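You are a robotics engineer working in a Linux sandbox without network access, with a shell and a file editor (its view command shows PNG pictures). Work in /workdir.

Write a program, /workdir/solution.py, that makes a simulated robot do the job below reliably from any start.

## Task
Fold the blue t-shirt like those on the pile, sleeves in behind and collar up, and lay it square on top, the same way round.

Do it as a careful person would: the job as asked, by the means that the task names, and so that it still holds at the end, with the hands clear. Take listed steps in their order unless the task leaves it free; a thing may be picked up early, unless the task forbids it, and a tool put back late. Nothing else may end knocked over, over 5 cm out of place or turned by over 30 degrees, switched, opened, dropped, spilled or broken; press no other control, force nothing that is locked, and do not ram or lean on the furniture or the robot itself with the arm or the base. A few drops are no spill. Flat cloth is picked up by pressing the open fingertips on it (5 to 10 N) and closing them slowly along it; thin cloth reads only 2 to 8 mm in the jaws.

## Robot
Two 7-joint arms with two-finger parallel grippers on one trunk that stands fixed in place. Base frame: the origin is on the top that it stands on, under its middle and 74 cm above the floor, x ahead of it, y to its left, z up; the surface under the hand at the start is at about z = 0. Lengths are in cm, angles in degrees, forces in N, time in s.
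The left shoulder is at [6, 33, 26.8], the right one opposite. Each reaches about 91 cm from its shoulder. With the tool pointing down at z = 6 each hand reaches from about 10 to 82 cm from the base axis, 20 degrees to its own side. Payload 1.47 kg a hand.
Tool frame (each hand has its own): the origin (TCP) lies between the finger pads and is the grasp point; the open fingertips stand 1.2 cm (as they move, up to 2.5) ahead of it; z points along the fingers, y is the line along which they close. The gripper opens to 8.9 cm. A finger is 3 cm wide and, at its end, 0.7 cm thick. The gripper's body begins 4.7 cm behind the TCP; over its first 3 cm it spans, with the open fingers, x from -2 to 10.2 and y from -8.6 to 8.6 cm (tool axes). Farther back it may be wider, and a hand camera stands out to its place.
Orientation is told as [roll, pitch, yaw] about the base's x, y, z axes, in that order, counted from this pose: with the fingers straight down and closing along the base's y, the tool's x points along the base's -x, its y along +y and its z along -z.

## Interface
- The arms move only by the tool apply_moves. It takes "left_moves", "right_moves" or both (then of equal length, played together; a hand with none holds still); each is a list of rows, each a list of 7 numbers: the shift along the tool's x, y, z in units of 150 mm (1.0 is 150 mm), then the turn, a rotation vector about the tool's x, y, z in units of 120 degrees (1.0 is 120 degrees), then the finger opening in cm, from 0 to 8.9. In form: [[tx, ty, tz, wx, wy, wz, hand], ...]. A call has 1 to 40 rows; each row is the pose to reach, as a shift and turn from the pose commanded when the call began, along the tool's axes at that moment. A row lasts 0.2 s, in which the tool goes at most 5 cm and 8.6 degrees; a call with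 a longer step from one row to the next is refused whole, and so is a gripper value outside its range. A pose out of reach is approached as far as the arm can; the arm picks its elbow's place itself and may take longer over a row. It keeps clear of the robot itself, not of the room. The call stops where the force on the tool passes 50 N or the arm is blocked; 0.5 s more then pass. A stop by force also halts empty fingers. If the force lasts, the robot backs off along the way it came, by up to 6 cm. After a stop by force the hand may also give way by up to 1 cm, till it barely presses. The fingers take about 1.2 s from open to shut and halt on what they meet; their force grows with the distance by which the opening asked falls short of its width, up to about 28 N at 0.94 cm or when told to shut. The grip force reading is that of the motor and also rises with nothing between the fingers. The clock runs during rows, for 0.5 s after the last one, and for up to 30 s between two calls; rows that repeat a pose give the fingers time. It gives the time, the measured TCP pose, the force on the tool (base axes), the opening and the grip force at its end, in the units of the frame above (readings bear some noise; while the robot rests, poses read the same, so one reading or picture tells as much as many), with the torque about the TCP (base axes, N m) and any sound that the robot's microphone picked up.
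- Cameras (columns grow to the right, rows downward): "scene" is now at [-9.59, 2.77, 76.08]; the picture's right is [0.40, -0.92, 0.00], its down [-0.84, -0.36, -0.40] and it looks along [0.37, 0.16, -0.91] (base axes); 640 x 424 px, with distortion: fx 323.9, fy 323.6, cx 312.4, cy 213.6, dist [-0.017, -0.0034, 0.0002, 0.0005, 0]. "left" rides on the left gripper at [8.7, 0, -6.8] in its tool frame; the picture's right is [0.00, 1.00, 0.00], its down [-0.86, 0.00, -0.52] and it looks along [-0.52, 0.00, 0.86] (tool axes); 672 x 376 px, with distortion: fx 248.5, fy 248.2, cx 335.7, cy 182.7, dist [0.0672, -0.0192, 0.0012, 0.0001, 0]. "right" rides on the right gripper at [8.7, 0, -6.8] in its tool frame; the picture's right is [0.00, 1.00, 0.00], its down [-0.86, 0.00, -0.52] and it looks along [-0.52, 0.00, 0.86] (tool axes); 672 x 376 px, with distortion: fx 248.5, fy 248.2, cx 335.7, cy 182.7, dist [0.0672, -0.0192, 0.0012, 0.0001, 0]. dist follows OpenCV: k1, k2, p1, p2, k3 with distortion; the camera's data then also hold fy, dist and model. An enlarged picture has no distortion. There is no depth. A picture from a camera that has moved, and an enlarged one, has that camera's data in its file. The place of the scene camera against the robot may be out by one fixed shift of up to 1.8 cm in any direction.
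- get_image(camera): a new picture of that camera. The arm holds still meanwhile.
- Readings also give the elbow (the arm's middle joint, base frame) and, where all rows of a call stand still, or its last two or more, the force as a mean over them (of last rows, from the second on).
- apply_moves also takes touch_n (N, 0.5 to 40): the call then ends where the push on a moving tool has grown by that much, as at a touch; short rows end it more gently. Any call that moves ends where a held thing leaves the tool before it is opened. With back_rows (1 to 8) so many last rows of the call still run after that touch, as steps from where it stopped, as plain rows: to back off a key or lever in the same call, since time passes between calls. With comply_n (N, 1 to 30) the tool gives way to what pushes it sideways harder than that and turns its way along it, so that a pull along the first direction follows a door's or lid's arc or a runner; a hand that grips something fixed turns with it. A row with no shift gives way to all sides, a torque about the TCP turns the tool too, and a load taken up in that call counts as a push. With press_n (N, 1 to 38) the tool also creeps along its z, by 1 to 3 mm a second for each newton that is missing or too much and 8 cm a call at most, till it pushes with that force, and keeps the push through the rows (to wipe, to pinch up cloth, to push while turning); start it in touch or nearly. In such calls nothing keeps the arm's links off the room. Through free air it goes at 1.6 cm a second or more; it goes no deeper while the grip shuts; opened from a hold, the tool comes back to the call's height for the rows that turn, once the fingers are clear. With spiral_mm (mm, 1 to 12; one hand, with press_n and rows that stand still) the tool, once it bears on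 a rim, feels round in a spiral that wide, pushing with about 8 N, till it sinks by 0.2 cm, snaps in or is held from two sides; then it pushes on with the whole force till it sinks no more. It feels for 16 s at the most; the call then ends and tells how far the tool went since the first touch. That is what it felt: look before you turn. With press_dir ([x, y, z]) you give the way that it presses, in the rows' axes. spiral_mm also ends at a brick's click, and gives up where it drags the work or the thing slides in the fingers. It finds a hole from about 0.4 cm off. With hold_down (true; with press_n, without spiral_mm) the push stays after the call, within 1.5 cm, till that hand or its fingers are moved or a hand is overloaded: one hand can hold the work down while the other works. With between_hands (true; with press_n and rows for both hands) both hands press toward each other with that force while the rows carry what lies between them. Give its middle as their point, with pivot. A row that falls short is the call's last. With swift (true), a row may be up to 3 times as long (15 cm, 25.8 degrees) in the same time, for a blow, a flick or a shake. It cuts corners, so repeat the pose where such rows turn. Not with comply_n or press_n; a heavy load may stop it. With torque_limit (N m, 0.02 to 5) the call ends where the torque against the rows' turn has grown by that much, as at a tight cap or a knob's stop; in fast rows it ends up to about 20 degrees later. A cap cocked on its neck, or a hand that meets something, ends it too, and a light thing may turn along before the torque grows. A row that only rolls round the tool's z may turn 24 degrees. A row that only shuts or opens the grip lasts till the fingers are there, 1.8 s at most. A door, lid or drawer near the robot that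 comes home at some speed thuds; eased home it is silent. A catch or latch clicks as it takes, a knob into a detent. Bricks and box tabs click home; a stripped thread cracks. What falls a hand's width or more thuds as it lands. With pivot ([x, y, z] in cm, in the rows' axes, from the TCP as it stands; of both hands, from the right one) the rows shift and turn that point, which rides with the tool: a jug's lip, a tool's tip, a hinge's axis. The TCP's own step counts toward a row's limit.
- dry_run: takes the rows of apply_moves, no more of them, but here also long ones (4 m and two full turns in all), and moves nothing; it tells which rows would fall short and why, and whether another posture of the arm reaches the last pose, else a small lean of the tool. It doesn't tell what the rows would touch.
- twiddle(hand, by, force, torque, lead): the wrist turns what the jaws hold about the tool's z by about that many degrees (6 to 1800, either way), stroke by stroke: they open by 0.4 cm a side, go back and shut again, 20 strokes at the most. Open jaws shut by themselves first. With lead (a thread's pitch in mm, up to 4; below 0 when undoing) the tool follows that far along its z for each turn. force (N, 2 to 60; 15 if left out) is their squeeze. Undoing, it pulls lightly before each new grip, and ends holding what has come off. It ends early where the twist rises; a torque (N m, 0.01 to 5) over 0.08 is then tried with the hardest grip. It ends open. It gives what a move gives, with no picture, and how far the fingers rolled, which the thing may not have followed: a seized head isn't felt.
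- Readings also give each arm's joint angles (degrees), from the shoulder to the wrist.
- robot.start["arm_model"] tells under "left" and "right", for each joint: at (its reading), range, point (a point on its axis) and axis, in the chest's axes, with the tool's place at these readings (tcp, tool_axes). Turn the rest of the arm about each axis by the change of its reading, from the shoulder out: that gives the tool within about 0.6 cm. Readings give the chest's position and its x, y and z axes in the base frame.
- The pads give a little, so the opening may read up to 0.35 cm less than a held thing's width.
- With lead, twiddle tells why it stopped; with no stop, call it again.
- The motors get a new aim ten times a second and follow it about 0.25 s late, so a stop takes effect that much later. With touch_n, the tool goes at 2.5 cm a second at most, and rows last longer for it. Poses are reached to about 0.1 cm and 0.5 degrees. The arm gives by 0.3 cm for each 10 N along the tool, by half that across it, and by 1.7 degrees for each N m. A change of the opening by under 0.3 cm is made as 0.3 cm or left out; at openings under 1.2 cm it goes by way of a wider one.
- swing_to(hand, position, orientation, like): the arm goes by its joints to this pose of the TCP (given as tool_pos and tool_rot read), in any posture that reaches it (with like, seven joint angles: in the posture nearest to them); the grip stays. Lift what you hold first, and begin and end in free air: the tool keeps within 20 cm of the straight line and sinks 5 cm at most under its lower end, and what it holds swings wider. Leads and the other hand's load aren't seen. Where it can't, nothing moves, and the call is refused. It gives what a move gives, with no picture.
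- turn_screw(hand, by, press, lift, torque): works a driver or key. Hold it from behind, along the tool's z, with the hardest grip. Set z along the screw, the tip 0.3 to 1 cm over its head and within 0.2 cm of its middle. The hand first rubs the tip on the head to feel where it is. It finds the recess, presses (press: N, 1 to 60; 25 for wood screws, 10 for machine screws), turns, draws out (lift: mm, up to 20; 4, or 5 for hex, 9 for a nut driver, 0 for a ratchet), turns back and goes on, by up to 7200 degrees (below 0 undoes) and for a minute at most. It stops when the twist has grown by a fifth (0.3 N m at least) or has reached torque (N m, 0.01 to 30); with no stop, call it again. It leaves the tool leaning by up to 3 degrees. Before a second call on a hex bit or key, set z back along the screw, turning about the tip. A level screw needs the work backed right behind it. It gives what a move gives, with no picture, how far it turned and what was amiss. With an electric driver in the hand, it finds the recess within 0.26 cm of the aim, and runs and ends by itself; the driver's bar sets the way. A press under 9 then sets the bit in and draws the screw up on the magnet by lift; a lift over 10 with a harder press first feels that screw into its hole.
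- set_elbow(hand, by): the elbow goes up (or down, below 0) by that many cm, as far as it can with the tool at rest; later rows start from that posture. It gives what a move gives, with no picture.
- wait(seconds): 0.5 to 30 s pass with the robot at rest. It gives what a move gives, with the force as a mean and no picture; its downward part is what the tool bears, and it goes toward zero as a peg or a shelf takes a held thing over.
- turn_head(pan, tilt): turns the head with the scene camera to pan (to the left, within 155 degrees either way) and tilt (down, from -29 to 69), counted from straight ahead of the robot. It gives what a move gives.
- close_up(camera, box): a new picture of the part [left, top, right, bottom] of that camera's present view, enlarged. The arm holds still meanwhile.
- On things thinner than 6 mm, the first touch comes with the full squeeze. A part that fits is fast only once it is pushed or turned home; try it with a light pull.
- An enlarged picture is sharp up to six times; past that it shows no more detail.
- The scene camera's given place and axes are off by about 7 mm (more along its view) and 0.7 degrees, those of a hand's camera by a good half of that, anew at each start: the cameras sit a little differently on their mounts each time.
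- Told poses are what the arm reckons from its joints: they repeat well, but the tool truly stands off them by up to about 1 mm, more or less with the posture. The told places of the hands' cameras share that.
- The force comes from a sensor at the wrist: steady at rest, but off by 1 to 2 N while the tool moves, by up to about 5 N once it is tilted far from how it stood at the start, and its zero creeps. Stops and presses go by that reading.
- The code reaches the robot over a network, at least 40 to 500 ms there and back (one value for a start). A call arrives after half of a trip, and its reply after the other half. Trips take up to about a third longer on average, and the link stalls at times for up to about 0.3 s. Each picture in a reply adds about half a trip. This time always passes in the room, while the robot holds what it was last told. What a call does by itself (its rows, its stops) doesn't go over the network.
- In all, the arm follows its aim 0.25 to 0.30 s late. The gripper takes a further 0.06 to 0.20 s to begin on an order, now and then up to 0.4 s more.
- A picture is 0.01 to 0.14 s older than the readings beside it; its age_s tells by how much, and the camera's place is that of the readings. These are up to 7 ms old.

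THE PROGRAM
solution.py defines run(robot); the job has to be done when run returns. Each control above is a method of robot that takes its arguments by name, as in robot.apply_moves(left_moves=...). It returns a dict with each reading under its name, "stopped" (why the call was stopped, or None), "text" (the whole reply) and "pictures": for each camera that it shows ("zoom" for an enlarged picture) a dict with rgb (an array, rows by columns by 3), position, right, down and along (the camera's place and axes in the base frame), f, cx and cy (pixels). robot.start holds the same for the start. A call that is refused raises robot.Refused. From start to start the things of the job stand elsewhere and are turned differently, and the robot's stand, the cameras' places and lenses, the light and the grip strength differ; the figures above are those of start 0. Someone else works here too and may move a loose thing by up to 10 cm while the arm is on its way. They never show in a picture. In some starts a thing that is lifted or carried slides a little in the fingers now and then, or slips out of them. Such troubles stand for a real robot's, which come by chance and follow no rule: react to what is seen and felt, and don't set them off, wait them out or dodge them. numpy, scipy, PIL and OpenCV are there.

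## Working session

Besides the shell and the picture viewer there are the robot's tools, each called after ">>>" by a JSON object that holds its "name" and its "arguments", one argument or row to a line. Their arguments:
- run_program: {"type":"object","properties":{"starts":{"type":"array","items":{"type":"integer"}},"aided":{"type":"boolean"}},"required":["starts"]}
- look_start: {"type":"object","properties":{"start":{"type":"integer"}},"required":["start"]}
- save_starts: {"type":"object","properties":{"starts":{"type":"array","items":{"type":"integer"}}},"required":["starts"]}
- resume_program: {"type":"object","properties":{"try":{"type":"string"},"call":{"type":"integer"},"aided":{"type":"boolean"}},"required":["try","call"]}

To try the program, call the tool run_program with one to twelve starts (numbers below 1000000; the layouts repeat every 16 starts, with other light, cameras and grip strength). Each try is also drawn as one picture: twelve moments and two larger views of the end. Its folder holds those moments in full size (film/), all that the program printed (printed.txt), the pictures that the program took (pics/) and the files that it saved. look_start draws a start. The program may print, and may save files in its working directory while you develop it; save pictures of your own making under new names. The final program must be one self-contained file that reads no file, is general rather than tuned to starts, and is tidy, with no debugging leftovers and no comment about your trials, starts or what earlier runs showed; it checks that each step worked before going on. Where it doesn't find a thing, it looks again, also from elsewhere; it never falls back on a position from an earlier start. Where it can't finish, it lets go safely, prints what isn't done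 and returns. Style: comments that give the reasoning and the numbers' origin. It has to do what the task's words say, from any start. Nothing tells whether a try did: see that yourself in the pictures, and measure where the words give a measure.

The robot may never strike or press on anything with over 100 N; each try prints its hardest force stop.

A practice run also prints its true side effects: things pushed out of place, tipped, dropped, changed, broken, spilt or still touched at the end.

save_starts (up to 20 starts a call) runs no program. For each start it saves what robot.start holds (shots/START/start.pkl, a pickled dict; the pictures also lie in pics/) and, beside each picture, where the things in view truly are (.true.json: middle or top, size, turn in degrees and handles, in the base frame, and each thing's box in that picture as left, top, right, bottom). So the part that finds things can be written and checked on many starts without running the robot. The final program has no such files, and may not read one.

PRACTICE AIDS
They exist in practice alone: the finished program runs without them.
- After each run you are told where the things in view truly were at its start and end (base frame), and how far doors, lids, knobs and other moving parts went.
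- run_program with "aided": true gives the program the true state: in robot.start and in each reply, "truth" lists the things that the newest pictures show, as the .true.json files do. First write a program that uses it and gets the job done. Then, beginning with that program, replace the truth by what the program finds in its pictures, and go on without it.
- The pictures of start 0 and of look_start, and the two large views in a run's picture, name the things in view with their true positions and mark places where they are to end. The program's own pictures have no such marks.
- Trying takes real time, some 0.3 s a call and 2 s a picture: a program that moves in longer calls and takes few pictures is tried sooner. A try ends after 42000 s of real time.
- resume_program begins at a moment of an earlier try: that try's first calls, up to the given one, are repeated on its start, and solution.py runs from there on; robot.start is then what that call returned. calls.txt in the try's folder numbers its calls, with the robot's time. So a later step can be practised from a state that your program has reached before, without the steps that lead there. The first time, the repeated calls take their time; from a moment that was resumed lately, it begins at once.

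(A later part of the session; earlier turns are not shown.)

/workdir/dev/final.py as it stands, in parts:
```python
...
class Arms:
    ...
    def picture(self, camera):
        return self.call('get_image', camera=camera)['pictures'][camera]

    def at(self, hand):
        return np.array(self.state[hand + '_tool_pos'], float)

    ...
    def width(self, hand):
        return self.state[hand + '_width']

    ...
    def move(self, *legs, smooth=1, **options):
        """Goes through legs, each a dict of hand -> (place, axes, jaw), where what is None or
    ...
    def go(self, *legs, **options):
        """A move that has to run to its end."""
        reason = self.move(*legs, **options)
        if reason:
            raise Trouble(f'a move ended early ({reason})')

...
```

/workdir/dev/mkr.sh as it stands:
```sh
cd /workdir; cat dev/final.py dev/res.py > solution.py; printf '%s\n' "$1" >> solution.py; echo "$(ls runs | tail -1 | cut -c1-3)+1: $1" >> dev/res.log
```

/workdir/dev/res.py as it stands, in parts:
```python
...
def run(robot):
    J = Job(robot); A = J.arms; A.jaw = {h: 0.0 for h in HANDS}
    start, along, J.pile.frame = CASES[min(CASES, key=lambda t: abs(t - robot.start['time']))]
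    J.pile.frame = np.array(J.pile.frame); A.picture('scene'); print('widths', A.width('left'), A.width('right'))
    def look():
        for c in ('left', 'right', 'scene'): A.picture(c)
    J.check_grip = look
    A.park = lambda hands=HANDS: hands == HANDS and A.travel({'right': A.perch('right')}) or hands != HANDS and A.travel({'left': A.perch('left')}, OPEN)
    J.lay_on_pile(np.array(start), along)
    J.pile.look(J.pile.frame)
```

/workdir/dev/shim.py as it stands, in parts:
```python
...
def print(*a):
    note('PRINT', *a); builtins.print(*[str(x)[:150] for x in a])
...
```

```bash
cd /workdir && sed -n 420,938p dev/final.py
```

```text
        if reason:
            raise Trouble(f'a move ended early ({reason})')

    def travel(self, goals, jaw=None):
        """Goes to hand -> (place, yaw). The pose half way makes the wrist turn the way it can."""
        self.go({hand: (*pose(hand, (self.at(hand) + point) / 2, (self.yaw(hand) + yaw) / 2), jaw)
                 for hand, (point, yaw) in goals.items()},
                {hand: pose(hand, point, yaw) for hand, (point, yaw) in goals.items()})

    def swing(self, hand, point, yaw, lean=None):
        """Goes by the joints, into the posture with the elbow straight above the arm's line.
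        Rows let the elbow drift, toward the wall or the other arm; this sets it right again."""
        point, axes = pose(hand, point, yaw, lean)
        out = bearing(point[:2] - SHOULDER[hand])
        roll = float(np.clip(SIDE[hand] * (yaw - 180 - out), -170, 170))
        posture = [-SIDE[hand] * out, -15, 0, 120, 0, 70, roll]
        reply = self.call('swing_to', hand=hand, position=point.tolist(), like=posture,
                          orientation=Rotation.from_matrix(axes @ DOWN.T).as_euler('xyz', degrees=True).tolist())
        if np.linalg.norm(self.at(hand) - point) > 2:
            raise Trouble(f'the {hand} arm did not get through ({reply["stopped"]})')

    @staticmethod
    def perch(hand):
        """Where a hand is out of the way and its camera sees its half of the table."""
        return np.array([42, 27 * SIDE[hand], 36]), OUTWARD[hand]

    def park(self, hands=HANDS):
        away = [hand for hand in hands if np.linalg.norm(self.at(hand) - self.perch(hand)[0]) > 1 or self.jaw[hand] < 8]
        if away:
            self.travel({hand: self.perch(hand) for hand in away}, OPEN)
        for hand in away:
            if abs(self.state[hand + '_joint angles'][2]) > 12:     # the elbow has drifted
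                self.swing(hand, *self.perch(hand))


# ------------------------------------------------------------------ the pile

class Pile:
    """Finds the pile with the left hand's camera and slides it with the left hand."""

    def __init__(self, arms):
        self.arms = arms
        self.home = self.frame = self.outline = self.ink = None
        self.away = False
        self.rim_z = PILE_TOP - 0.4

    def look(self, near, side=1):
        """Looks down on a place: (the patches nearest to it first, the mask of blue). The camera
        rides 6 cm to one side of the hand; at this height the pile fits between the fingers."""
        self.arms.swing('left', (max(36, near[0] + 4), near[1] - side, 44), ACROSS + 90 * side, (0, 19 * side))
        blue = blue_in(self.arms.picture('left'), self.rim_z)
        found = patches(blue & (GRID[..., 1] > near[1] - 30), neck=1.0)
        found.sort(key=lambda patch: np.linalg.norm(GRID[patch].mean(0) - near[:2]))
        return found, blue

    def find(self):
        """Searches the table left of the robot for a blue rectangle of the pile's size."""
        places = [(30, 60), (30, 76), (36, 46)]
        for _ in range(6):
            if not places:
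                break
            near = np.array(places.pop(0), float)
            found, blue = self.look(near)
            for patch in found:
                frame, size = box_around(patch)
                if abs(frame[1] - near[1]) > 7 and frame[1] > 35:   # at a slant its sides show: look from above
                    places.insert(0, frame[:2])
                    break
                if np.abs(size - PILE_SIZE).max() < 3:
                    self.ink = print_middle(patch, blue, frame)     # it lies in the half away from the collar
                    if self.ink is not None and self.ink[0] < -1:
                        raise Trouble("the pile's collars point away from the robot")
                    self.home = self.frame = frame
                    self.outline = local(rim_of(patch)[::4], frame)
                    return
        raise Trouble('the pile was not found')

    def sight(self, near, side):
        """The pile's frame by its outline, up to 15 cm and 25 degrees from `near`; or None."""
        for patch in self.look(near, side)[0][:1]:
            frame, miss = fit_outline(patch, self.outline, (0, 0), near[2] + np.arange(-25, 26, 5),
                                      near[:2] + shifts(15, 1.5))
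            if miss < 0.5:
                return frame
        return None

    def track(self, near):
        """Finds the pile again after a push, if need be from further places."""
        for shift, side in (((0, 0, 0), 1), ((0, 0, 0), -1), ((0, 10, 0), 1), ((0, -10, 0), 1)):
            frame = self.sight(near + shift, side)
            if frame is not None:
                self.frame = frame
                return
        raise Trouble('the pile was not found again')

    def pinpoint(self):
        """With the hand turned round, the error of the camera's mounting points the other way,
        so the mean of the two sightings is free of it."""
        other = self.sight(self.frame, -1)
        if other is not None:
            self.frame = (self.frame + other) / 2 if np.linalg.norm((other - self.frame)[:2]) < 3 else other

    def push(self, goal):
        """Slides the pile to a frame with the open fingers against one side, low enough to meet
        the bottom shirt. The fingers push on the line through its middle; a lever of 160 cm2 times
        the turn per cm (the pile's spread about its middle, squared) steers it on the way."""
        arms, start = self.arms, self.frame
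        way = local(goal[:2], (*start[:2], (start[2] + goal[2]) / 2))
        axis = int(abs(way[1]) > abs(way[0]))
        inward = np.eye(2)[axis] * np.sign(way[axis])
        lever = np.clip(160 * np.radians(goal[2] - start[2]) / way[axis], -3, 3)
        spot = (-0.6, 0) - way / abs(way[axis]) * PILE_HALF[axis] + lever * np.array([1, -1])
        spot[axis] = -inward[axis] * (PILE_HALF[axis] + 1.5)        # 1.5 is half a finger's width

        def hand(frame, gap, z):
            point = place(spot - inward * gap, frame)
            yaw = max(frame[2] + ACROSS - 90 * axis, bearing(point - SHOULDER['left']) + 14)    # the wrist's stop
            return (*point, z), yaw, place(inward * 2.0, (0, 0, frame[2]))

        def too_near(frame):
            """Upright fingers come no nearer than 26.7 to the arm's own foot."""
            return np.linalg.norm(hand(frame, 1, 0)[0][:2] - SHOULDER['left']) < 26.7

        path = [start + part * (goal - start) for part in np.linspace(0, 1, 5)]
        while axis == 0 and spot[1] < 9 and any(map(too_near, path)):
            spot[1] += 0.5
        arms.swing('left', *hand(start, 3.5, 17))
        arms.go({'left': (*pose('left', *hand(start, 3.5, 10)), OPEN)})
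        if arms.move({'left': pose('left', *hand(start, 3.5, 1.9))}, touch_n=8.0):
            end = start         # the fingers came down on the pile: it is not where it was
        else:
            arms.move(*[{'left': pose('left', *hand(frame, 0, 1.9)), 'step': 2.0} for frame in path])
            end = goal
            arms.move({'left': (arms.at('left') - [*place(inward * 2.5, (0, 0, goal[2])), 0],)})
        arms.go({'left': pose('left', (*arms.at('left')[:2], 17), arms.yaw('left'))})
        self.track(end)

    def at_hand(self):
        """Whether it lies where both arms can lay the shirt on it."""
        return self.frame is not None and bool(np.all(np.abs(self.frame - WORK - (0, 0.5, 2)) < (3.0, 2.5, 7)))

    @staticmethod
    def turning_place(frame):
        """Where to push it first, along its own length, so that one sideways push then gets it to
        WORK; None if it can go straight. The sideways push has to keep it 8.5 from the middle of
        the left arm's foot, and may slant by 18 degrees before the fingers slide off."""
        near_corner = polyline([(-20, 7), (-20, -8), (-17.5, -14.5), (0, -14.5)])

        def moved(ahead):
            return frame + np.r_[ahead * unit(frame[2]), 0]

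        def cost(ahead):
            via = moved(ahead)
            course = bearing(WORK[:2] - via[:2]) + 90
            slant = max(abs(course - via[2]), abs(course - WORK[2]))
            room = min(np.linalg.norm(place(near_corner, via + part * (WORK - via)) - SHOULDER['left'], axis=1).min()
                       for part in np.linspace(0, 1, 20))
            extra_push = 20 + abs(via[0] - WORK[0] + 2) if ahead else 0
            return 10 * max(0, slant - 18) + 100 * max(0, 8.5 - room) + extra_push

        best = min([0, *range(4, 27), *range(-4, -13, -1)], key=cost)
        return moved(best) if best else None

    def fetch(self):
        if self.home is None:
            self.find()
        else:
            self.track(self.frame)
        for _ in range(6):
            if self.at_hand():
                self.pinpoint()
                return
            self.away = True
            if self.frame[1] < WORK[1] + 9:     # beside the arm's foot it can only be pushed out again
                self.push(self.frame + (0, 18, 0))
            else:
                via = self.turning_place(self.frame)
                self.push(WORK if via is None else via)
        raise Trouble('the pile could not be brought within reach')

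    def put_back(self):
        """Pushes it back the way it came, and on while it is more than 2.5 cm short."""
        if not self.away:
            return
        for stop in (self.turning_place(self.home), self.home):
            if stop is not None and not self.is_home() and np.linalg.norm((stop - self.frame)[:2]) > 2.5:
                self.push(stop)
        for _ in range(2):
            way = local(self.home[:2], self.frame)
            if max(-way[0], way[1]) < 2.5:
                break
            self.push(np.r_[place(way * ((1, 0) if -way[0] > way[1] else (0, 1)), self.frame), self.home[2]])
        self.away = False

    def is_home(self):
        """Within the 5 cm and 30 degrees allowed, with room for the camera's error."""
        if self.frame is None:
            return True
        return np.linalg.norm((self.frame - self.home)[:2]) < 3.6 and abs(self.frame[2] - self.home[2]) < 15

    def inspect_packet(self):
        """Looks at the shirt just laid on the pile, and takes the new outline to follow the pile by.
        Gives what is amiss with it, or None."""
        self.rim_z = PILE_TOP + 1.5
        found, blue = self.look(self.frame)
        if not found:
            return 'it does not show on the pile'
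        self.outline = local(rim_of(found[0])[::4], self.frame)
        overhang = (np.abs(self.outline) - PILE_HALF).max()
        if overhang > 2.0:      # the 1.5 allowed and the camera's error
            return f'it sticks out over the pile by {overhang:.1f} cm'
        ink = print_middle(found[0], blue, self.frame)
        if self.ink is not None and (ink is None or np.abs(ink - self.ink).max() > 3.0):
            return 'its print does not lie over that of the shirt below'
        return None


# ------------------------------------------------------------------ the shirt

class Job:
    def __init__(self, robot):
        self.arms = Arms(robot)
        self.pile = Pile(self.arms)
        self.scene = []             # the blue patches in the head camera at the last survey
        self.shaken = False         # the shirt has been shaken out
        self.halved = False         # it was last laid down folded in half
        self.pile_fetched = False   # the last step saw to it that the pile is at hand
        self.laid = False           # the shirt has been laid on the pile
        self.repairs = set()        # those made so far; none gains by being made twice

    def scene_mask(self):
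        return blue_in(self.arms.picture('scene'), 0.5)

    def survey(self):
        """The shirt's patch in each hand's camera; these are placed better than the head's."""
        arms = self.arms
        beside_pile = local(GRID, self.pile.frame)[..., 1] < -16.5 if self.pile.at_hand() else GRID[..., 1] < 43
        arms.park()
        self.scene = patches(self.scene_mask(), neck=1.0)
        for shift in ((0, 0, 0), (-6, 0, 10), (6, 0, 10)):
            if any(shift):
                arms.travel({hand: (arms.perch(hand)[0] + shift, OUTWARD[hand]) for hand in HANDS})
            found = [patches(blue_in(arms.picture(hand), 0.7) & beside_pile) for hand in HANDS]
            if all(seen and seen[0].sum() > 600 * PX ** 2 for seen in found):   # even folded it covers 1000 cm2
                return {hand: seen[0] for hand, seen in zip(HANDS, found)}
        raise Trouble('the shirt was not found')

    def seen_from_head(self, point):
        """The patch at a point in the head camera's picture of the last survey."""
        if not self.scene:
            raise Trouble('the head camera does not see the shirt')
        return min(self.scene, key=lambda patch: np.linalg.norm(GRID[patch] - point, axis=1).min())

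    def check_unmoved(self, point, name):
        if shift_of(self.seen_from_head(point), self.scene_mask()) > 2.1:
            raise Trouble(f'the {name} has been moved')

    def check_grip(self):
        for hand in HANDS:
            if not self.arms.holds(hand):
                raise Trouble(f'the {hand} hand holds no cloth')

    def pinch(self, spots, yaws, opening, force):
        """Presses the open fingertips on the cloth and closes them along it. A hand leans only
        about the line along which it closes, so that both fingertips touch."""
        arms, above, touching = self.arms, {}, {}
        for hand in HANDS:
            lean, free = easy_lean(hand, (*spots[hand], 3.0)), unit(yaws[hand])
            gain = 1.2 if lean @ (spots[hand] - SHOULDER[hand]) > 0 else 0.7
            touching[hand] = pose(hand, (*spots[hand], 4.4), yaws[hand], free * np.clip(gain * lean @ free, -32, 32))
            above[hand] = (touching[hand][0] + (0, 0, 6), touching[hand][1], opening)
        arms.go(above)
        self.check_unmoved((spots['left'] + spots['right']) / 2, 'shirt')
        arms.go(touching)       # 2 cm over the table; the press creeps the rest of the way
        arms.move({'left': (), 'right': (), 'rows': 6}, press_n=force)
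        arms.move({hand: (None, None, 0.0) for hand in HANDS}, press_n=force)
        self.check_grip()

    def let_go(self, opening):
        """Opens only a little, so as not to spread the cloth, and draws out along the fingers."""
        arms = self.arms
        arms.go({hand: (None, None, opening) for hand in HANDS},
                {hand: (arms.at(hand) - 8.5 * arms.axes(hand)[:, 2],) for hand in HANDS})

    def shake_out(self, views):
        """Hangs the shirt from its two far corners and lays it down away from the robot. What
        hangs lowest, the shoulders, falls open and comes to lie flat on the near side."""
        arms = self.arms
        inner = {hand: GRID[shrunk(views[hand], 2.6)] for hand in HANDS}    # both fingertips have to land on cloth
        spots = {hand: inner[hand][np.argmax(inner[hand] @ unit(42 * SIDE[hand]))] for hand in HANDS}
        half = np.linalg.norm(spots['left'] - spots['right']) / 2
        if half < 10:
            raise Trouble('the shirt lies too narrow for two hands')

        def both(x, z, **more):
            return {**{hand: pose(hand, (x, half * SIDE[hand], z), OUTWARD[hand]) for hand in HANDS}, **more}
        self.pinch(spots, OUTWARD, 5.0, 7.0)
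        self.shaken, self.halved = True, False
        # Up till it is clear of the table, in toward the robot, a pause to settle, and out again.
        arms.go(both(46, 25), both(41, 52), both(29, 54, rows=4), both(29, 54, rows=3),
                both(54, 27), both(51, 5), smooth=6)
        self.check_grip()
        self.let_go(4.0)

    def pinch_shoulders(self, collar, u, v):
        self.pinch({hand: place((u, v * SIDE[hand]), collar) for hand in HANDS},
                   {hand: ACROSS + collar[2] for hand in HANDS}, 4.5, 7.0)
        self.halved = False

    def lay_chest(self, both, x):
        """Brings the pinched shoulders back toward the robot and down at x, with 2 cm of slack so
        as not to pull the fold along. The collar hangs on the near side of the pinches: fingers
        that point that way and go 0.5 too far lay it out flat, which gains another 0.5."""
        leading = (-25, 0)
        self.arms.go(both(x + 15.5, 15), both(x - 1.0, 3.3, lean=leading),
                     both(x - 0.5, 1.3, lean=leading, rows=3), smooth=3)
        self.check_grip()
        self.halved = True
        self.let_go(4.0)

    def fold_half(self, collar):
        """Hangs the shirt from the shoulders, lays the lower half down away from the robot and
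        brings the chest back over it."""
        arms = self.arms
        # The head camera will have to find the hem. The collar shows how far off it sees things.
        seen, miss = fit_outline(self.seen_from_head(place((8, 0), collar)), polyline(TOP_EDGE), (8, 0),
                                 [collar[2]], collar[:2] + shifts(4, 0.5))
        head_error = seen[:2] - collar[:2] if miss < 0.6 else np.zeros(2)
        grip_u, grip_v = 8.0, 20.0              # just inside the shoulder seams
        self.pinch_shoulders(collar, grip_u, grip_v)
        both = abreast(grip_v)
        # 59 cm hang from the pinches and sag by 4, so at 67 the hem swings free. It hangs 3 cm
        # beyond the leaning fingers and has to be still before it touches down.
        arms.go(both(38, 18, -2), both(43, 46, -7), both(40, 66), both(HANG_X, 67, step=2.5), smooth=6)
        arms.call('wait', seconds=2.5)
        self.check_grip()
        # The hands are already going out when the hem touches, or it would tuck under. Going out
        # as fast as down then lays the cloth without dragging it, till half of it is down.
        arms.go(both(HANG_X, 66, step=2.0), both(HANG_X + 3, 61.5, step=2.5), both(56, 31, step=4.0), smooth=3)
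        self.check_grip()
        lying = patches(self.scene_mask() & (GRID[..., 1] < SHIRT_Y + 25))
        if not lying:
            raise Trouble('the hem was not found')
        hem_x = strip(lying[0], (head_error[0], SHIRT_Y + head_error[1], 0), -FOLD).min()
        self.lay_chest(both, np.clip(hem_x - HEM_U, *NECK_X) + grip_u)

    def shake_half(self, shirt):
        """For a half fold with rumpled shoulders: hangs the shirt from its fold, so that they fall
        smooth, and lays it down collar first. It ends too far out, and move_half fetches it."""
        arms, grip_v = self.arms, 18.5          # the body is 45 wide
        box, size = box_around(shirt)
        points = local(GRID[shirt], box)
        body = points[points[:, 0] > size[0] / 2 - 6, 1]        # the sleeves end short of the fold
        lines = {hand: (body.min() + body.max()) / 2 + grip_v * SIDE[hand] for hand in HANDS}
        self.pinch({hand: place((strip(shirt, box, v).max() - 3.0, v), box) for hand, v in lines.items()},
                   {hand: ACROSS + box[2] for hand in HANDS}, 4.5, 8.0)
        self.halved, both = False, abreast(grip_v)
        self.repairs.add('shake')
        arms.go(both(42, 15), both(31, 33), both(21, 39, step=2.5), smooth=5)      # 33 cm hang from the pinches
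        arms.call('wait', seconds=2.0)
        self.check_grip()
        arms.go(both(21, 37, step=2.0), both(54, 7, step=3.5), both(60, 2.0, rows=3), smooth=3)     # 4 cm of drag
        self.check_grip()
        self.halved = True
        self.let_go(4.0)

    def move_half(self, collar):
        """For a half fold that is tucked or lies in the wrong place: lifts shoulders and hem
        together, and lays the shirt down fold first, with enough drag to pull it smooth."""
        grip_u, grip_v = 10.5, 17.0             # both fingertips land over the hem
        self.pinch_shoulders(collar, grip_u, grip_v)
        both = abreast(grip_v)
        self.arms.go(both(46, 16), both(56, 27, step=3.0), smooth=5)
        self.arms.call('wait', seconds=1.5)
        self.check_grip()
        self.lay_chest(both, np.mean(NECK_X) + grip_u)
        self.repairs.add('smooth')

    def fold_sides(self, shirt, collar):
        """Pinches the half-folded shirt at both ends of its right fold line and lays it on the pile."""
        arms = self.arms
        length, longest = lengths(shirt, collar)[0], max(lengths(shirt, collar))
        # The near pinch has to catch the hem under the chest too, or the lower half falls away.
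        # Beyond u = 9 the collar would droop from it.
        hem_u = 2 * length - SHIRT_LENGTH
        near = max(np.clip(hem_u + 1.2, 7.5, 9.0) + 1.5 * ('hem' in self.repairs), nearest_pinch(collar))
        grip_u = {'right': near, 'left': max(length - FAR_INSET, near + 21)}    # any closer and the wrists meet
        spots = {hand: place((grip_u[hand], -FOLD), collar) for hand in HANDS}
        arms.travel({'right': ((*spots['right'] + (2, -8), 16), ACROSS),
                     'left': ((*spots['left'] + (0, 8), 18), ACROSS)})
        self.pinch(spots, {hand: ACROSS + collar[2] for hand in HANDS}, 5.0, 8.0)
        if arms.width('right') < 0.45 and 'hem' not in self.repairs:    # two plies read 0.4, four 0.5 to 0.8
            self.repairs.add('hem')
            raise Trouble('the near pinch missed the hem')
        self.check_unmoved(self.pile.frame[:2], 'pile')
        # Where each pinch belongs along the pile. The half fold swells by 0.6 once it is doubled.
        along = {hand: grip_u[hand] - longest / 2 - 0.3 + SIDE[hand] * TAUT / 2 for hand in HANDS}
        self.lay_on_pile(np.r_[place((longest / 2, -FOLD), collar), collar[2]], along)

    def lay_on_pile(self, start, along):
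        """Lifts the right fold line from the frame `start`, so that the right side and sleeve fall
        behind it. Going left over the pile lays the left side and sleeve down; coming back lays
        the chest over them and the right side under itself."""
        arms, pile = self.arms, self.pile.frame

        def both(frame, v, z, right_lean, left_lean=None, skew=0.0):
            """The right arm reaches the pile only with its fingers pointing to the left."""
            return {hand: held(hand, (*place((along[hand], v + skew * SIDE[hand] / 2), frame), z), ACROSS + frame[2],
                               None if lean is None else lean * unit(frame[2] + 90))
                    for hand, lean in (('right', right_lean), ('left', left_lean))}

        def on_the_way(part, y):
            return start[0] + part * (pile[0] - start[0]), y, start[2] + part * (pile[2] - start[2])

        high = PILE_TOP + CARRY_HEIGHT
        arms.go(both(on_the_way(0.1, start[1] + 11), 0, 14, None), both(on_the_way(0.4, start[1] + 23), 0, 30, 25),
                both(on_the_way(0.8, 10), 0, high, 55), both(pile, -9, high + 1, 70),
                both(pile, TOUCH_V, PILE_TOP + TOUCH_HEIGHT, 70, -10),
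                both(pile, TURN_V, PILE_TOP + TURN_HEIGHT, 65, -10, SKEW), smooth=5)
        self.check_grip()
        # Down till the whole flap lies, then back with 2 cm of slack, so as not to drag it. The right
        # fold bulges 1.5 beyond the fingertips, and a little more where the sleeve is under it.
        arms.go(both(pile, TURN_V - 1, PILE_TOP + 26.5, 60, -10, SKEW),
                both(pile, 2.0, PILE_TOP + 13.5, 48, 12, SKEW / 2),
                both(pile, -12.3, PILE_TOP + 1.7, 35, 35, -0.5), smooth=3)
        self.laid = True
        self.let_go(3.0)
        arms.park(['left'])     # the left arm first: it is in the right one's way
        arms.park()

    def free_hands(self):
        """After a step that broke off: lays down what the hands hold, in the middle of the table
        and from no height, and lifts them."""
        arms = self.arms
        holding = [hand for hand in HANDS if arms.holds(hand)]
        if not self.laid and any(arms.at(hand)[2] > 12 for hand in holding):
            def carry_to(goal, **options):
                way = goal - (arms.at('left') + arms.at('right')) / 2
                arms.move({hand: pose(hand, arms.at(hand) + way, arms.yaw(hand)) for hand in HANDS}, **options)

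            carry_to((38, -5, max((arms.at('left')[2] + arms.at('right')[2]) / 2, 30)))
            carry_to((44, -5, 16))
            carry_to((44, -5, 7), touch_n=6.0)
        if holding:
            arms.move({hand: (None, None, 4.0) for hand in holding})
        for hand in HANDS:
            if arms.at(hand)[2] < 16:
                arms.move({hand: ((*arms.at(hand)[:2], 17),)})

    def next_step(self):
        """Looks, and does what is due."""
        just_fetched, self.pile_fetched = self.pile_fetched, False
        views = self.survey()
        # The crumpled shirt is shaken out even if its collar shows: the rest may be tucked under.
        collar = find_collar(views) if self.shaken else None
        shirt = views['right']      # the half-folded shirt lies on this camera's side
        if self.halved and has_half_size(shirt):
            if collar is None and 'shake' in self.repairs:      # once more would take it over the table's edge
                raise Trouble('the shoulders do not lie flat')
            if collar is None:
                self.shake_half(shirt)
            elif not is_in_place(collar) or (is_tucked(shirt, collar) and 'smooth' not in self.repairs):
                self.move_half(collar)
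            elif not just_fetched:
                self.pile.fetch()
                self.pile_fetched = True
            else:
                self.fold_sides(shirt, collar)
        elif collar is not None:
            self.fold_half(collar)
        elif self.pile.away:        # shaking out needs the whole table
            self.pile.put_back()
        else:
            self.shake_out(views)

    def work(self):
        """Gives what is not done."""
        arms, undone = self.arms, []

        def attempt(step):
            try:
                step()
                return True
            except Trouble as trouble:
                print(f'Trouble: {trouble}.')
            try:
                self.free_hands()
            except Trouble as trouble:
                print(f'Trouble while letting go: {trouble}.')
            return False

        def get_ready():
            arms.call('turn_head', pan=0, tilt=52)      # the shirt's and the pile's places are both in view
            for hand in HANDS[::-1]:
                arms.swing(hand, *arms.perch(hand))

        def inspect():
            fault = self.pile.inspect_packet()
            if fault:
                undone.append(f'the shirt is not folded neatly: {fault}')

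        attempt(get_ready) or attempt(get_ready)
        for _ in range(8):          # four steps do the job; the rest are for second tries
            attempt(self.next_step)
            if self.laid:
                attempt(inspect) or attempt(inspect) or undone.append('the folded shirt could not be checked')
                break
        else:
            undone.append('the shirt is not folded and not on the pile')
        attempt(self.pile.put_back) or attempt(self.pile.put_back)
        if not self.pile.is_home():
            undone.append('the pile is not back in its place')
        attempt(arms.park)
        return undone


def run(robot):
    undone = Job(robot).work()
    print('Not done: ' + '; '.join(undone) + '.' if undone else 'The shirt lies folded on the pile.')
```

```bash
cd /workdir && ls runs | tail -30; ls runs/042_start158; sed -n 50,62p runs/042_start158/calls.txt | cut -c1-300; cat runs/043*/printed.txt | cut -c1-300; cat dev/shim.py; cat dev/variants.py | head -40
```

```text
040_start137
040_start138
040_start139
040_start140
040_start141
041_start142
041_start143
041_start144
041_start145
041_start146
041_start147
041_start148
041_start149
041_start150
041_start151
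041_start152
041_start153
042_start154
042_start155
042_start156
042_start157
042_start158
042_start159
042_start160
042_start161
042_start162
042_start163
042_start164
042_start165
043_start158
calls.txt
film
film.png
pics
printed.txt
solution.py
50 104.0 s get_image
51 104.1 s get_image
52 108.0 s apply_moves
53 110.1 s apply_moves
54 110.2 s get_image
55 111.2 s apply_moves
56 113.0 s apply_moves
57 115.7 s apply_moves
58 115.7 s get_image
59 122.8 s apply_moves
60 126.2 s apply_moves
61 127.8 s apply_moves
62 130.8 s apply_moves
widths 0.31 0.68


# ---- dev shim
import sys, time, builtins
T0 = time.time(); JOB = None
def note(*a): builtins.print(*a, file=open('log.txt', 'a'))
def things(): return JOB.arms.state.get('truth') or []
def truth(): return next((t for t in things() if t['name'] == 'blue t-shirt'), None)
def piles(): return [(t['centre'][:2], t['yaw']) for t in things() if 'folded' in t['name'] and 'centre' in t]
def log(tag=''):
    L = JOB.arms.state; t = truth()
    s = ' | '.join('%s F%s w%.2f e%s' % (np.round(L[h + '_tool_pos']).astype(int).tolist(), L[h + '_wrist_force'], L[h + '_width'], np.round(L[h + '_elbow']).astype(int).tolist()) for h in HANDS)
    note(tag, 't=%.0f/%.0f' % (L['time'], time.time() - T0), s, *([t[k] for k in ('own_corners', 'neck', 'top_z') if k in t] if t else []))
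def fmt(r):
    if isinstance(r, tuple): return ' '.join(fmt(x) for x in r)
    if isinstance(r, np.ndarray) and r.size > 8: return ''
    return str(np.round(r, 2)) if isinstance(r, (np.ndarray, float)) else str(r)
def spy(owner, name, after):
    f = owner[name] if isinstance(owner, dict) else getattr(owner, name)
    def g(*a, **k):
        r = f(*a, **k); after(sys._getframe(1).f_code.co_name, r, *a); return r
    owner.__setitem__(name, g) if isinstance(owner, dict) else setattr(owner, name, g)
G = globals()
spy(G, 'fit_outline', lambda c, r, *a: note('fit', c, fmt(r)))
spy(G, 'shift_of', lambda c, r, *a: note('shift', fmt(r)))
spy(G, 'print_middle', lambda c, r, *a: note('ink', c, fmt(r)))
spy(G, 'strip', lambda c, r, m, f, v: note('strip', c, fmt(np.array(f, float)), v, '%.1f %.1f' % (r.min(), r.max())))
spy(Job, 'check_grip', lambda c, r, *a: log('grip:' + c))
spy(Job, 'let_go', lambda c, r, *a: log('laid:' + c))
spy(Arms, 'play', lambda c, r, *a: r and log('stop: ' + r[:60]))
spy(Pile, 'find', lambda c, r, p: note('home', fmt(p.frame), piles()))
spy(Pile, 'push', lambda c, r, p, g: note('push', fmt(g), 'got', fmt(p.frame), piles()))
spy(Pile, 'pinpoint', lambda c, r, p: note('pin', fmt(p.frame), piles()))
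def placed(c, r, p):
    log('placed'); t = truth(); t and note('true', t); note('placed', p.frame.round(1), piles(), r); p.arms.call('close_up', camera='left', box=[130, 0, 540, 300])
    A = p.arms; A.go({'right': pose('right', (40, -4, 26), 90, (0, 40))}, {'right': pose('right', (40, 0, 17), 90, (0, 50))}); A.picture('right'); A.go({'right': pose('right', (40, -4, 26), 90, (0, 40))}); A.park(['right'])
spy(Pile, 'inspect_packet', placed)
def print(*a):
    note('PRINT', *a); builtins.print(*[str(x)[:150] for x in a])
RELAY = MOVE = 0
_collar, _place = find_collar, is_in_place
def find_collar(views):
    global RELAY
    note('box', fmt(box_around(views['right']))); c = _collar(views)
    if JOB.halved and RELAY: RELAY = 0; return None
    return c
def is_in_place(collar):
    global MOVE
    MOVE -= 1
    return _place(collar) and MOVE < 0
_next = Job.next_step; STEPS = []
def next_step(self):
    STEPS.append(1)
    if len(STEPS) > 6 - 2 * (self.arms.robot.start['time'] > 1): raise Trouble('dev cap')
    _next(self)
Job.next_step = next_step
def run(robot):
    global JOB
    JOB = Job(robot); t = truth()
    if robot.start['time'] > 1: JOB.shaken, JOB.halved = True, True
    elif t:
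        n = int(np.linalg.norm(np.array(SHIRTS) - (t['own_corners'][0][:2] + t['own_corners'][2][:2]), axis=1).argmin())
        G.update(VARIANTS.get(n, {})); note('variant', VARIANTS.get(n, {}))
    undone = JOB.work(); log('end')
    if undone: print('Not done:', undone)
SHIRTS = [(41.3, -8.5, 20.6, 43.6), (46.4, -23.9, 10.1, 18.8), (49.5, -14.8, 15.7, 30.0), (51.4, -18.8, 9.2, 18.2), (52.2, -6.9, 16.4, 36.3), (50.9, -6.9, 17.4, 38.1), (53.8, -9.8, 17.8, 33.2), (50.0, -18.6, 15.6, 25.6), (46.4, -24.8, 19.6, 24.4), (47.2, -21.6, 10.4, 20.7), (47.8, -21.4, 7.9, 18.0), (49.0, -2.1, 20.8, 46.3), (51.7, -10.5, 16.0, 32.7), (45.9, -22.0, 14.4, 24.5), (48.0, -3.5, 17.7, 43.7), (51.3, -9.7, 20.8, 37.3)]
VARIANTS = {}
```

```bash
cd /workdir && python3 - <<'E'
s=open('dev/res.py').read()
s=s.replace("    def look():\n", "    A.picture('left'); repinch(J)\n    def look():\n")
s+='''
def repinch(J):
    A = J.arms
    for opening, force in TRIES:
        if A.width('left') >= 0.5: break
        A.go({'left': (None, None, opening)})
        A.move({'left': (), 'rows': 3}, press_n=force)
        print('open', A.at('left').round(1), A.state['left_wrist_force']); A.picture('left')
        A.move({'left': (None, None, 0.0)}, press_n=force)
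        print('again', opening, force, A.width('left'), A.width('right'), A.at('left').round(1), A.state['left_wrist_force']); A.picture('left')
TRIES = [(5.0, 10.0), (6.5, 10.0), (8.0, 10.0)]
'''
s=s.replace("print('widths', A.width('left'), A.width('right'))","print('widths', A.width('left'), A.width('right'), A.at('left').round(1), A.state['left_wrist_force'], A.state['left_tool_rot'])")
open('dev/res.py','w').write(s)
E
cat dev/res.py; sh dev/mkr.sh 'X=1'; cat dev/er.py
```

```text
# ---- dev: resumed lay-down only
CASES = {
    115.7: ([36.571, -24.128, -0.943], {'left': 14.829, 'right': -11.676}, [37.754, 35.55, 12.905]),  # runs/042_start158 call 57
    125.8: ([35.753, -24.345, -0.787], {'left': 15.058, 'right': -11.22}, [38.37, 35.951, 12.518]),  # runs/041_start147 call 55
    132.0: ([36.761, -24.68, -0.765], {'left': 14.781, 'right': -11.571}, [38.547, 35.786, 12.07]),  # runs/040_start141 call 55
}
def run(robot):
    J = Job(robot); A = J.arms; A.jaw = {h: 0.0 for h in HANDS}
    start, along, J.pile.frame = CASES[min(CASES, key=lambda t: abs(t - robot.start['time']))]
    J.pile.frame = np.array(J.pile.frame); A.picture('scene'); print('widths', A.width('left'), A.width('right'), A.at('left').round(1), A.state['left_wrist_force'], A.state['left_tool_rot'])
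    A.picture('left'); repinch(J)
    def look():
        for c in ('left', 'right', 'scene'): A.picture(c)
    J.check_grip = look
    A.park = lambda hands=HANDS: hands == HANDS and A.travel({'right': A.perch('right')}) or hands != HANDS and A.travel({'left': A.perch('left')}, OPEN)
    J.lay_on_pile(np.array(start), along)
    J.pile.look(J.pile.frame)

def repinch(J):
    A = J.arms
    for opening, force in TRIES:
        if A.width('left') >= 0.5: break
        A.go({'left': (None, None, opening)})
        A.move({'left': (), 'rows': 3}, press_n=force)
        print('open', A.at('left').round(1), A.state['left_wrist_force']); A.picture('left')
        A.move({'left': (None, None, 0.0)}, press_n=force)
        print('again', opening, force, A.width('left'), A.width('right'), A.at('left').round(1), A.state['left_wrist_force']); A.picture('left')
TRIES = [(5.0, 10.0), (6.5, 10.0), (8.0, 10.0)]
"""er.py RUNS : packet of a resumed lay-down in the pile's frame; with the pictures on the way"""
import sys, glob; sys.path.insert(0,'/workdir/dev')
from vis import *
from em import edges
from ev import frame_view
TRUE={'158':(37.3,35.5,12.9),'147':(37.9,35.85,12.5),'141':(38.1,35.7,12.1)}
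np.set_printoptions(precision=1,suppress=True,linewidth=200,floatmode='fixed'); rows=[]
for r in sys.argv[1:]:
    r=glob.glob(f'runs/{r}_*')[0]; fr=TRUE[r.split('start')[1]]
    ls=sorted(glob.glob(r+'/pics/*_left.png')); a=load(ls[-1])
    print(r,edges(a,fr,5.5)); im=frame_view(a,fr,5.5); cv2.putText(im,r[5:],(5,18),0,.6,(255,255,255),2)
    g=lambda f,box:cv2.resize((255*(load(f)['rgb'][box[1]:box[3],box[0]:box[2]]/255.)**.65).astype('u1'),(int(450*(box[2]-box[0])/(box[3]-box[1])),450),interpolation=cv2.INTER_CUBIC)
    rows.append(np.hstack([im,g(ls[-2],(150,0,530,300)),g(sorted(glob.glob(r+'/pics/*_right.png'))[-1],(100,0,560,376))]))
Image.fromarray(np.vstack(rows)).save('/tmp/m.png')
```

>>> {"name": "resume_program", "arguments": {
  "try": "042_start158",
  "call": 57
}}

```text
start 158: the program ran to its end; ended at 154 s after 22 calls; force stops 0; side effects: staff pile was pushed out of place; picture: runs/044_start158/film.png
truly, at the start (base frame, cm): blue t-shirt middle [31.8, 17.0, 0.8], its own corners (two of the hem, then the upper outer ends) [[48.0, -3.5, 1.6], [46.3, 32.5, 1.6], [17.7, 43.7, 0.3], [22.8, 3.0, 0.9]], the middle of its top edge [13.4, 12.4, 0.6], 55% lying open; folded blue t-shirt middle [27.2, 70.3, 2.9], turned 112.0 degrees; folded blue t-shirt middle [26.2, 70.0, 0.9], turned 109.0 degrees
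truly, at the end (base frame, cm): blue t-shirt middle [39.6, 35.7, 5.2], its own corners (two of the hem, then the upper outer ends) [[33.2, 24.2, 5.4], [29.1, 36.3, 4.5], [34.2, 29.4, 4.0], [31.3, 37.2, 4.9]], the middle of its top edge [21.4, 32.9, 4.4], 29% lying open; folded blue t-shirt middle [37.5, 35.4, 2.9], turned 102.0 degrees; folded blue t-shirt middle [36.2, 35.0, 0.9], turned 100.0 degrees
widths 0.31 0.68 [ 51.7 -24.4   3. ] [0.0, 0.8, 8.2] [-0.1, 12.4, 179.2]
open [ 51.8 -24.6   2.8] [-2.2, 0.6, 7.5]
again 5.0 10.0 0.47 0.68 [ 52.  -24.6   3. ] [-0.2, 0.7, 9.5]
open [ 52.2 -24.8   2.5] [-2.5, 0.2, 6.3]
again 6.5 10.0 0.68 0.68 [ 52.4 -24.9   3. ] [-0.7, 0.2, 10.1]
```

```bash
cd /workdir && rm -f /tmp/m.png && python3 dev/er.py 043 044 && ls runs/044*/pics && python3 - <<'E'
from PIL import Image
import glob, numpy as np
fs=sorted(glob.glob('runs/044*/pics/*_left.png'))[:5]
ims=[np.array(Image.open(f).convert('RGB').crop((200,60,470,300)).resize((405,360),Image.BICUBIC)) for f in fs]
Image.fromarray((255*(np.hstack(ims)/255.)**.65).astype('u1')).save('/tmp/p.png')
E
```

```text
runs/043_start158 [ 14.1  13.1  13.3 -14.7 -14.6 -14.1  17.6  17.8  17.6 -18.5 -17.9]
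runs/044_start158 [ 14.9  14.3  13.6 -14.6 -14.7 -15.1  20.3  18.7  17.6 -17.5 -17.5]
075_scene.json
075_scene.png
076_left.json
076_left.png
079_left.json
079_left.png
082_left.json
082_left.png
085_left.json
085_left.png
087_left.json
087_left.png
090_left.json
090_left.png
091_right.json
091_right.png
092_scene.json
092_scene.png
099_left.json
099_left.png
```

View /tmp/m.png

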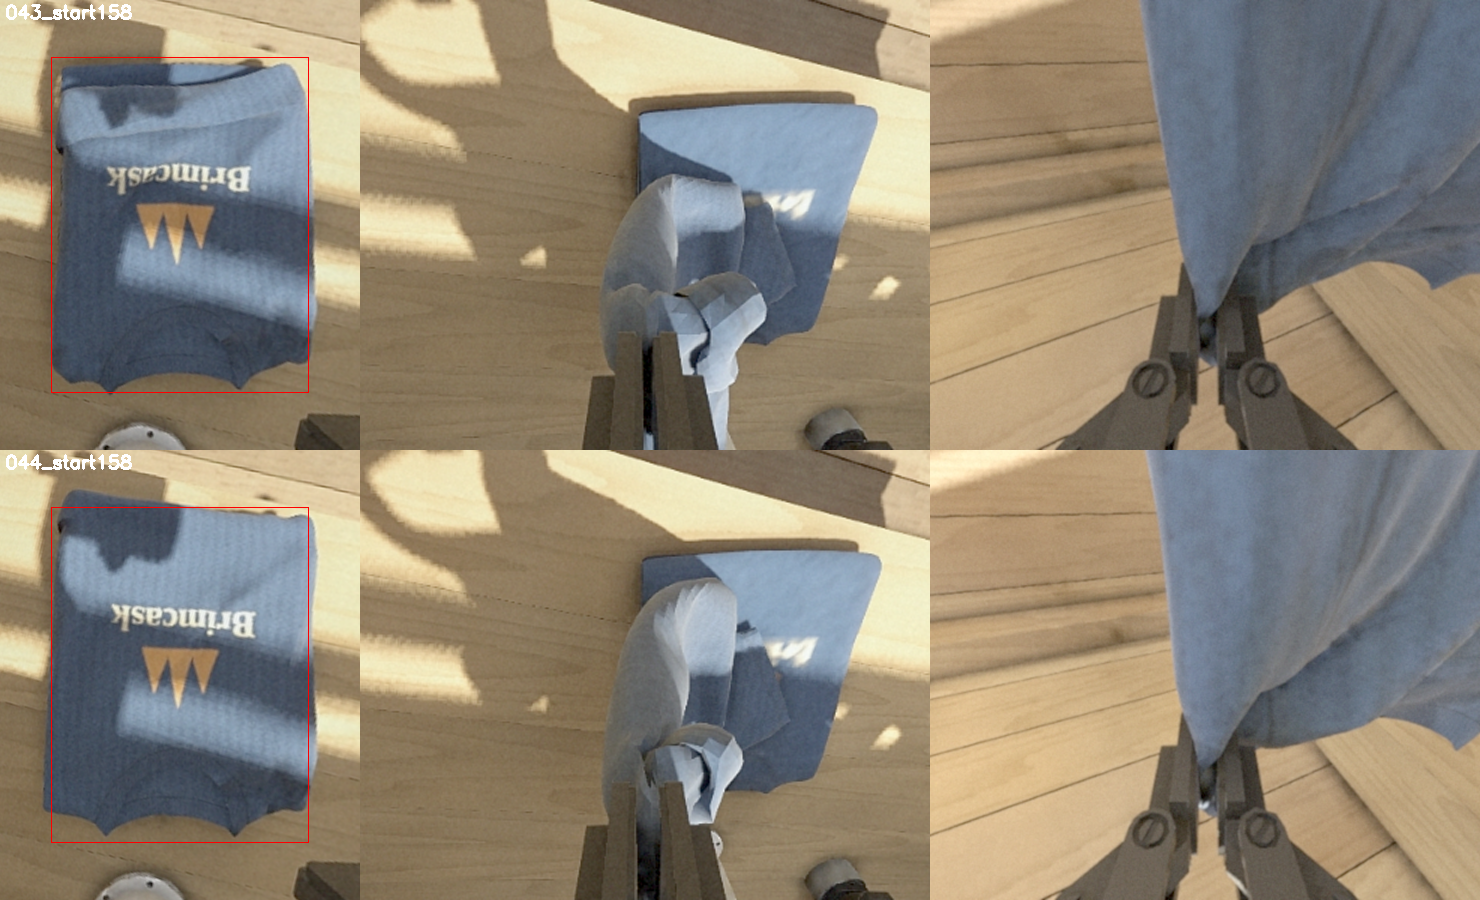

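View /tmp/p.png

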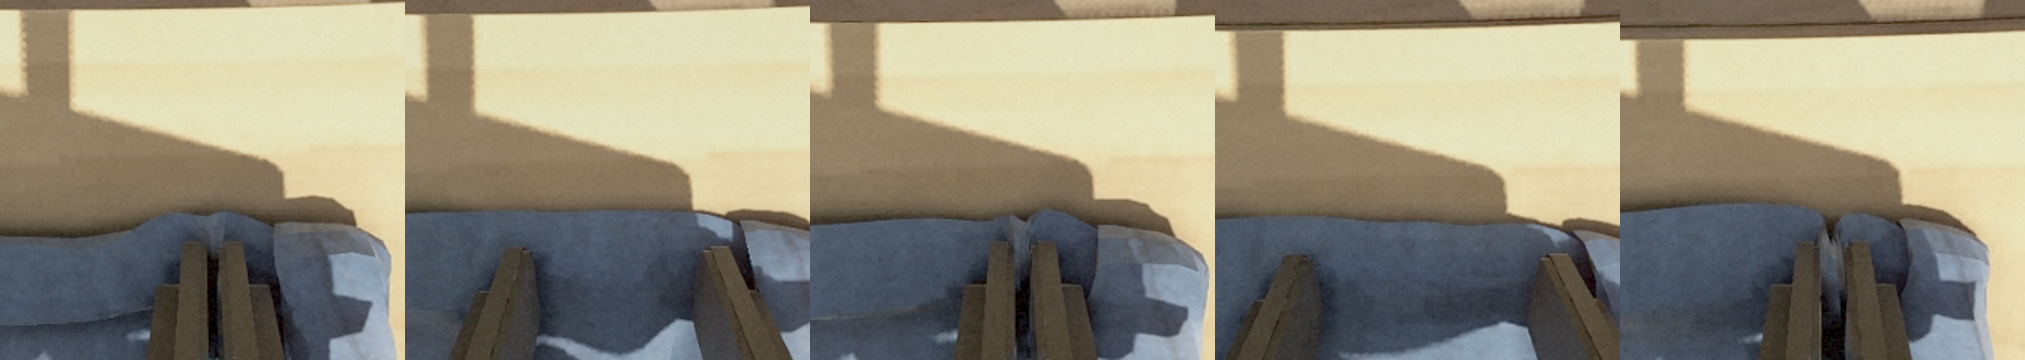

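```bash
cd /workdir && sed -i 's/^TRIES = .*/TRIES = [(6.5, 10.0), (6.5, 10.0)]/; s/>= 0.5: break/>= 0.55: break/' dev/res.py && sh dev/mkr.sh 'X=2' && tail -12 solution.py
```

```text
def repinch(J):
    A = J.arms
    for opening, force in TRIES:
        if A.width('left') >= 0.55: break
        A.go({'left': (None, None, opening)})
        A.move({'left': (), 'rows': 3}, press_n=force)
        print('open', A.at('left').round(1), A.state['left_wrist_force']); A.picture('left')
        A.move({'left': (None, None, 0.0)}, press_n=force)
        print('again', opening, force, A.width('left'), A.width('right'), A.at('left').round(1), A.state['left_wrist_force']); A.picture('left')
TRIES = [(6.5, 10.0), (6.5, 10.0)]
X=2
```

>>> {"name": "resume_program", "arguments": {
  "try": "041_start147",
  "call": 55
}}

```text
start 147: the program ran to its end; ended at 151 s after 12 calls; force stops 0; side effects: staff pile was pushed out of place; picture: runs/045_start147/film.png
truly, at the start (base frame, cm): blue t-shirt middle [30.1, -3.5, 0.8], its own corners (two of the hem, then the upper outer ends) [[51.4, -18.8, 1.6], [39.8, 15.4, 1.6], [9.2, 18.2, 0.3], [25.3, -19.4, 0.9]], the middle of its top edge [13.7, -13.0, 0.6], 55% lying open
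truly, at the end (base frame, cm): blue t-shirt middle [40.5, 36.4, 5.1], its own corners (two of the hem, then the upper outer ends) [[31.3, 25.4, 5.4], [29.5, 33.7, 4.3], [33.1, 28.3, 4.0], [34.5, 40.3, 4.9]], the middle of its top edge [22.6, 32.6, 4.1], 29% lying open; folded blue t-shirt middle [38.0, 35.7, 2.9], turned 103.0 degrees; folded blue t-shirt middle [36.6, 35.2, 0.9], turned 101.0 degrees
widths 0.71 0.56 [ 51.  -24.7   3.1] [-0.5, -0.2, 8.3] [0.2, 11.2, 179.2]
```

>>> {"name": "resume_program", "arguments": {
  "try": "040_start141",
  "call": 55
}}

```text
start 141: the program ran to its end; ended at 156 s after 12 calls; force stops 0; side effects: staff pile was pushed out of place; picture: runs/046_start141/film.png
truly, at the start (base frame, cm): blue t-shirt middle [29.2, -1.8, 0.8], its own corners (two of the hem, then the upper outer ends) [[45.9, -22.0, 1.6], [43.3, 14.0, 1.6], [14.4, 24.5, 0.3], [20.5, -16.0, 0.9]], the middle of its top edge [10.9, -6.9, 0.6], 55% lying open
truly, at the end (base frame, cm): blue t-shirt middle [40.0, 36.1, 5.2], its own corners (two of the hem, then the upper outer ends) [[29.8, 25.9, 5.3], [29.8, 33.6, 4.5], [33.2, 28.0, 4.0], [33.8, 38.8, 4.9]], the middle of its top edge [22.1, 32.5, 4.1], 28% lying open; folded blue t-shirt middle [38.1, 35.6, 2.9], turned 102.0 degrees; folded blue t-shirt middle [36.8, 35.2, 0.9], turned 100.0 degrees
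widths 0.68 0.59 [ 51.7 -25.1   3.2] [0.2, -0.2, 7.0] [0.5, 12.9, 179.4]
```

```bash
cd /workdir && rm -f /tmp/m.png /tmp/p.png && python3 dev/er.py 045 046 && python3 - <<'E'
from PIL import Image
import glob, numpy as np
fs=[sorted(glob.glob(f'runs/{r}*/pics/*_left.png'))[0] for r in ('044','045','046')]
ims=[np.array(Image.open(f).convert('RGB').crop((130,100,540,376)).resize((615,414),Image.BICUBIC)) for f in fs]
Image.fromarray((255*(np.hstack(ims)/255.)**.65).astype('u1')).save('/tmp/p.png')
E
```

```text
runs/045_start147 [ 14.6  13.8  13.2 -13.8 -13.7 -14.2  19.5  18.6  18.9 -17.1 -16.8]
runs/046_start141 [ 13.7  13.5  12.9 -13.8 -13.3 -13.4  17.3  17.5  17.6 -17.6 -17.2]
```

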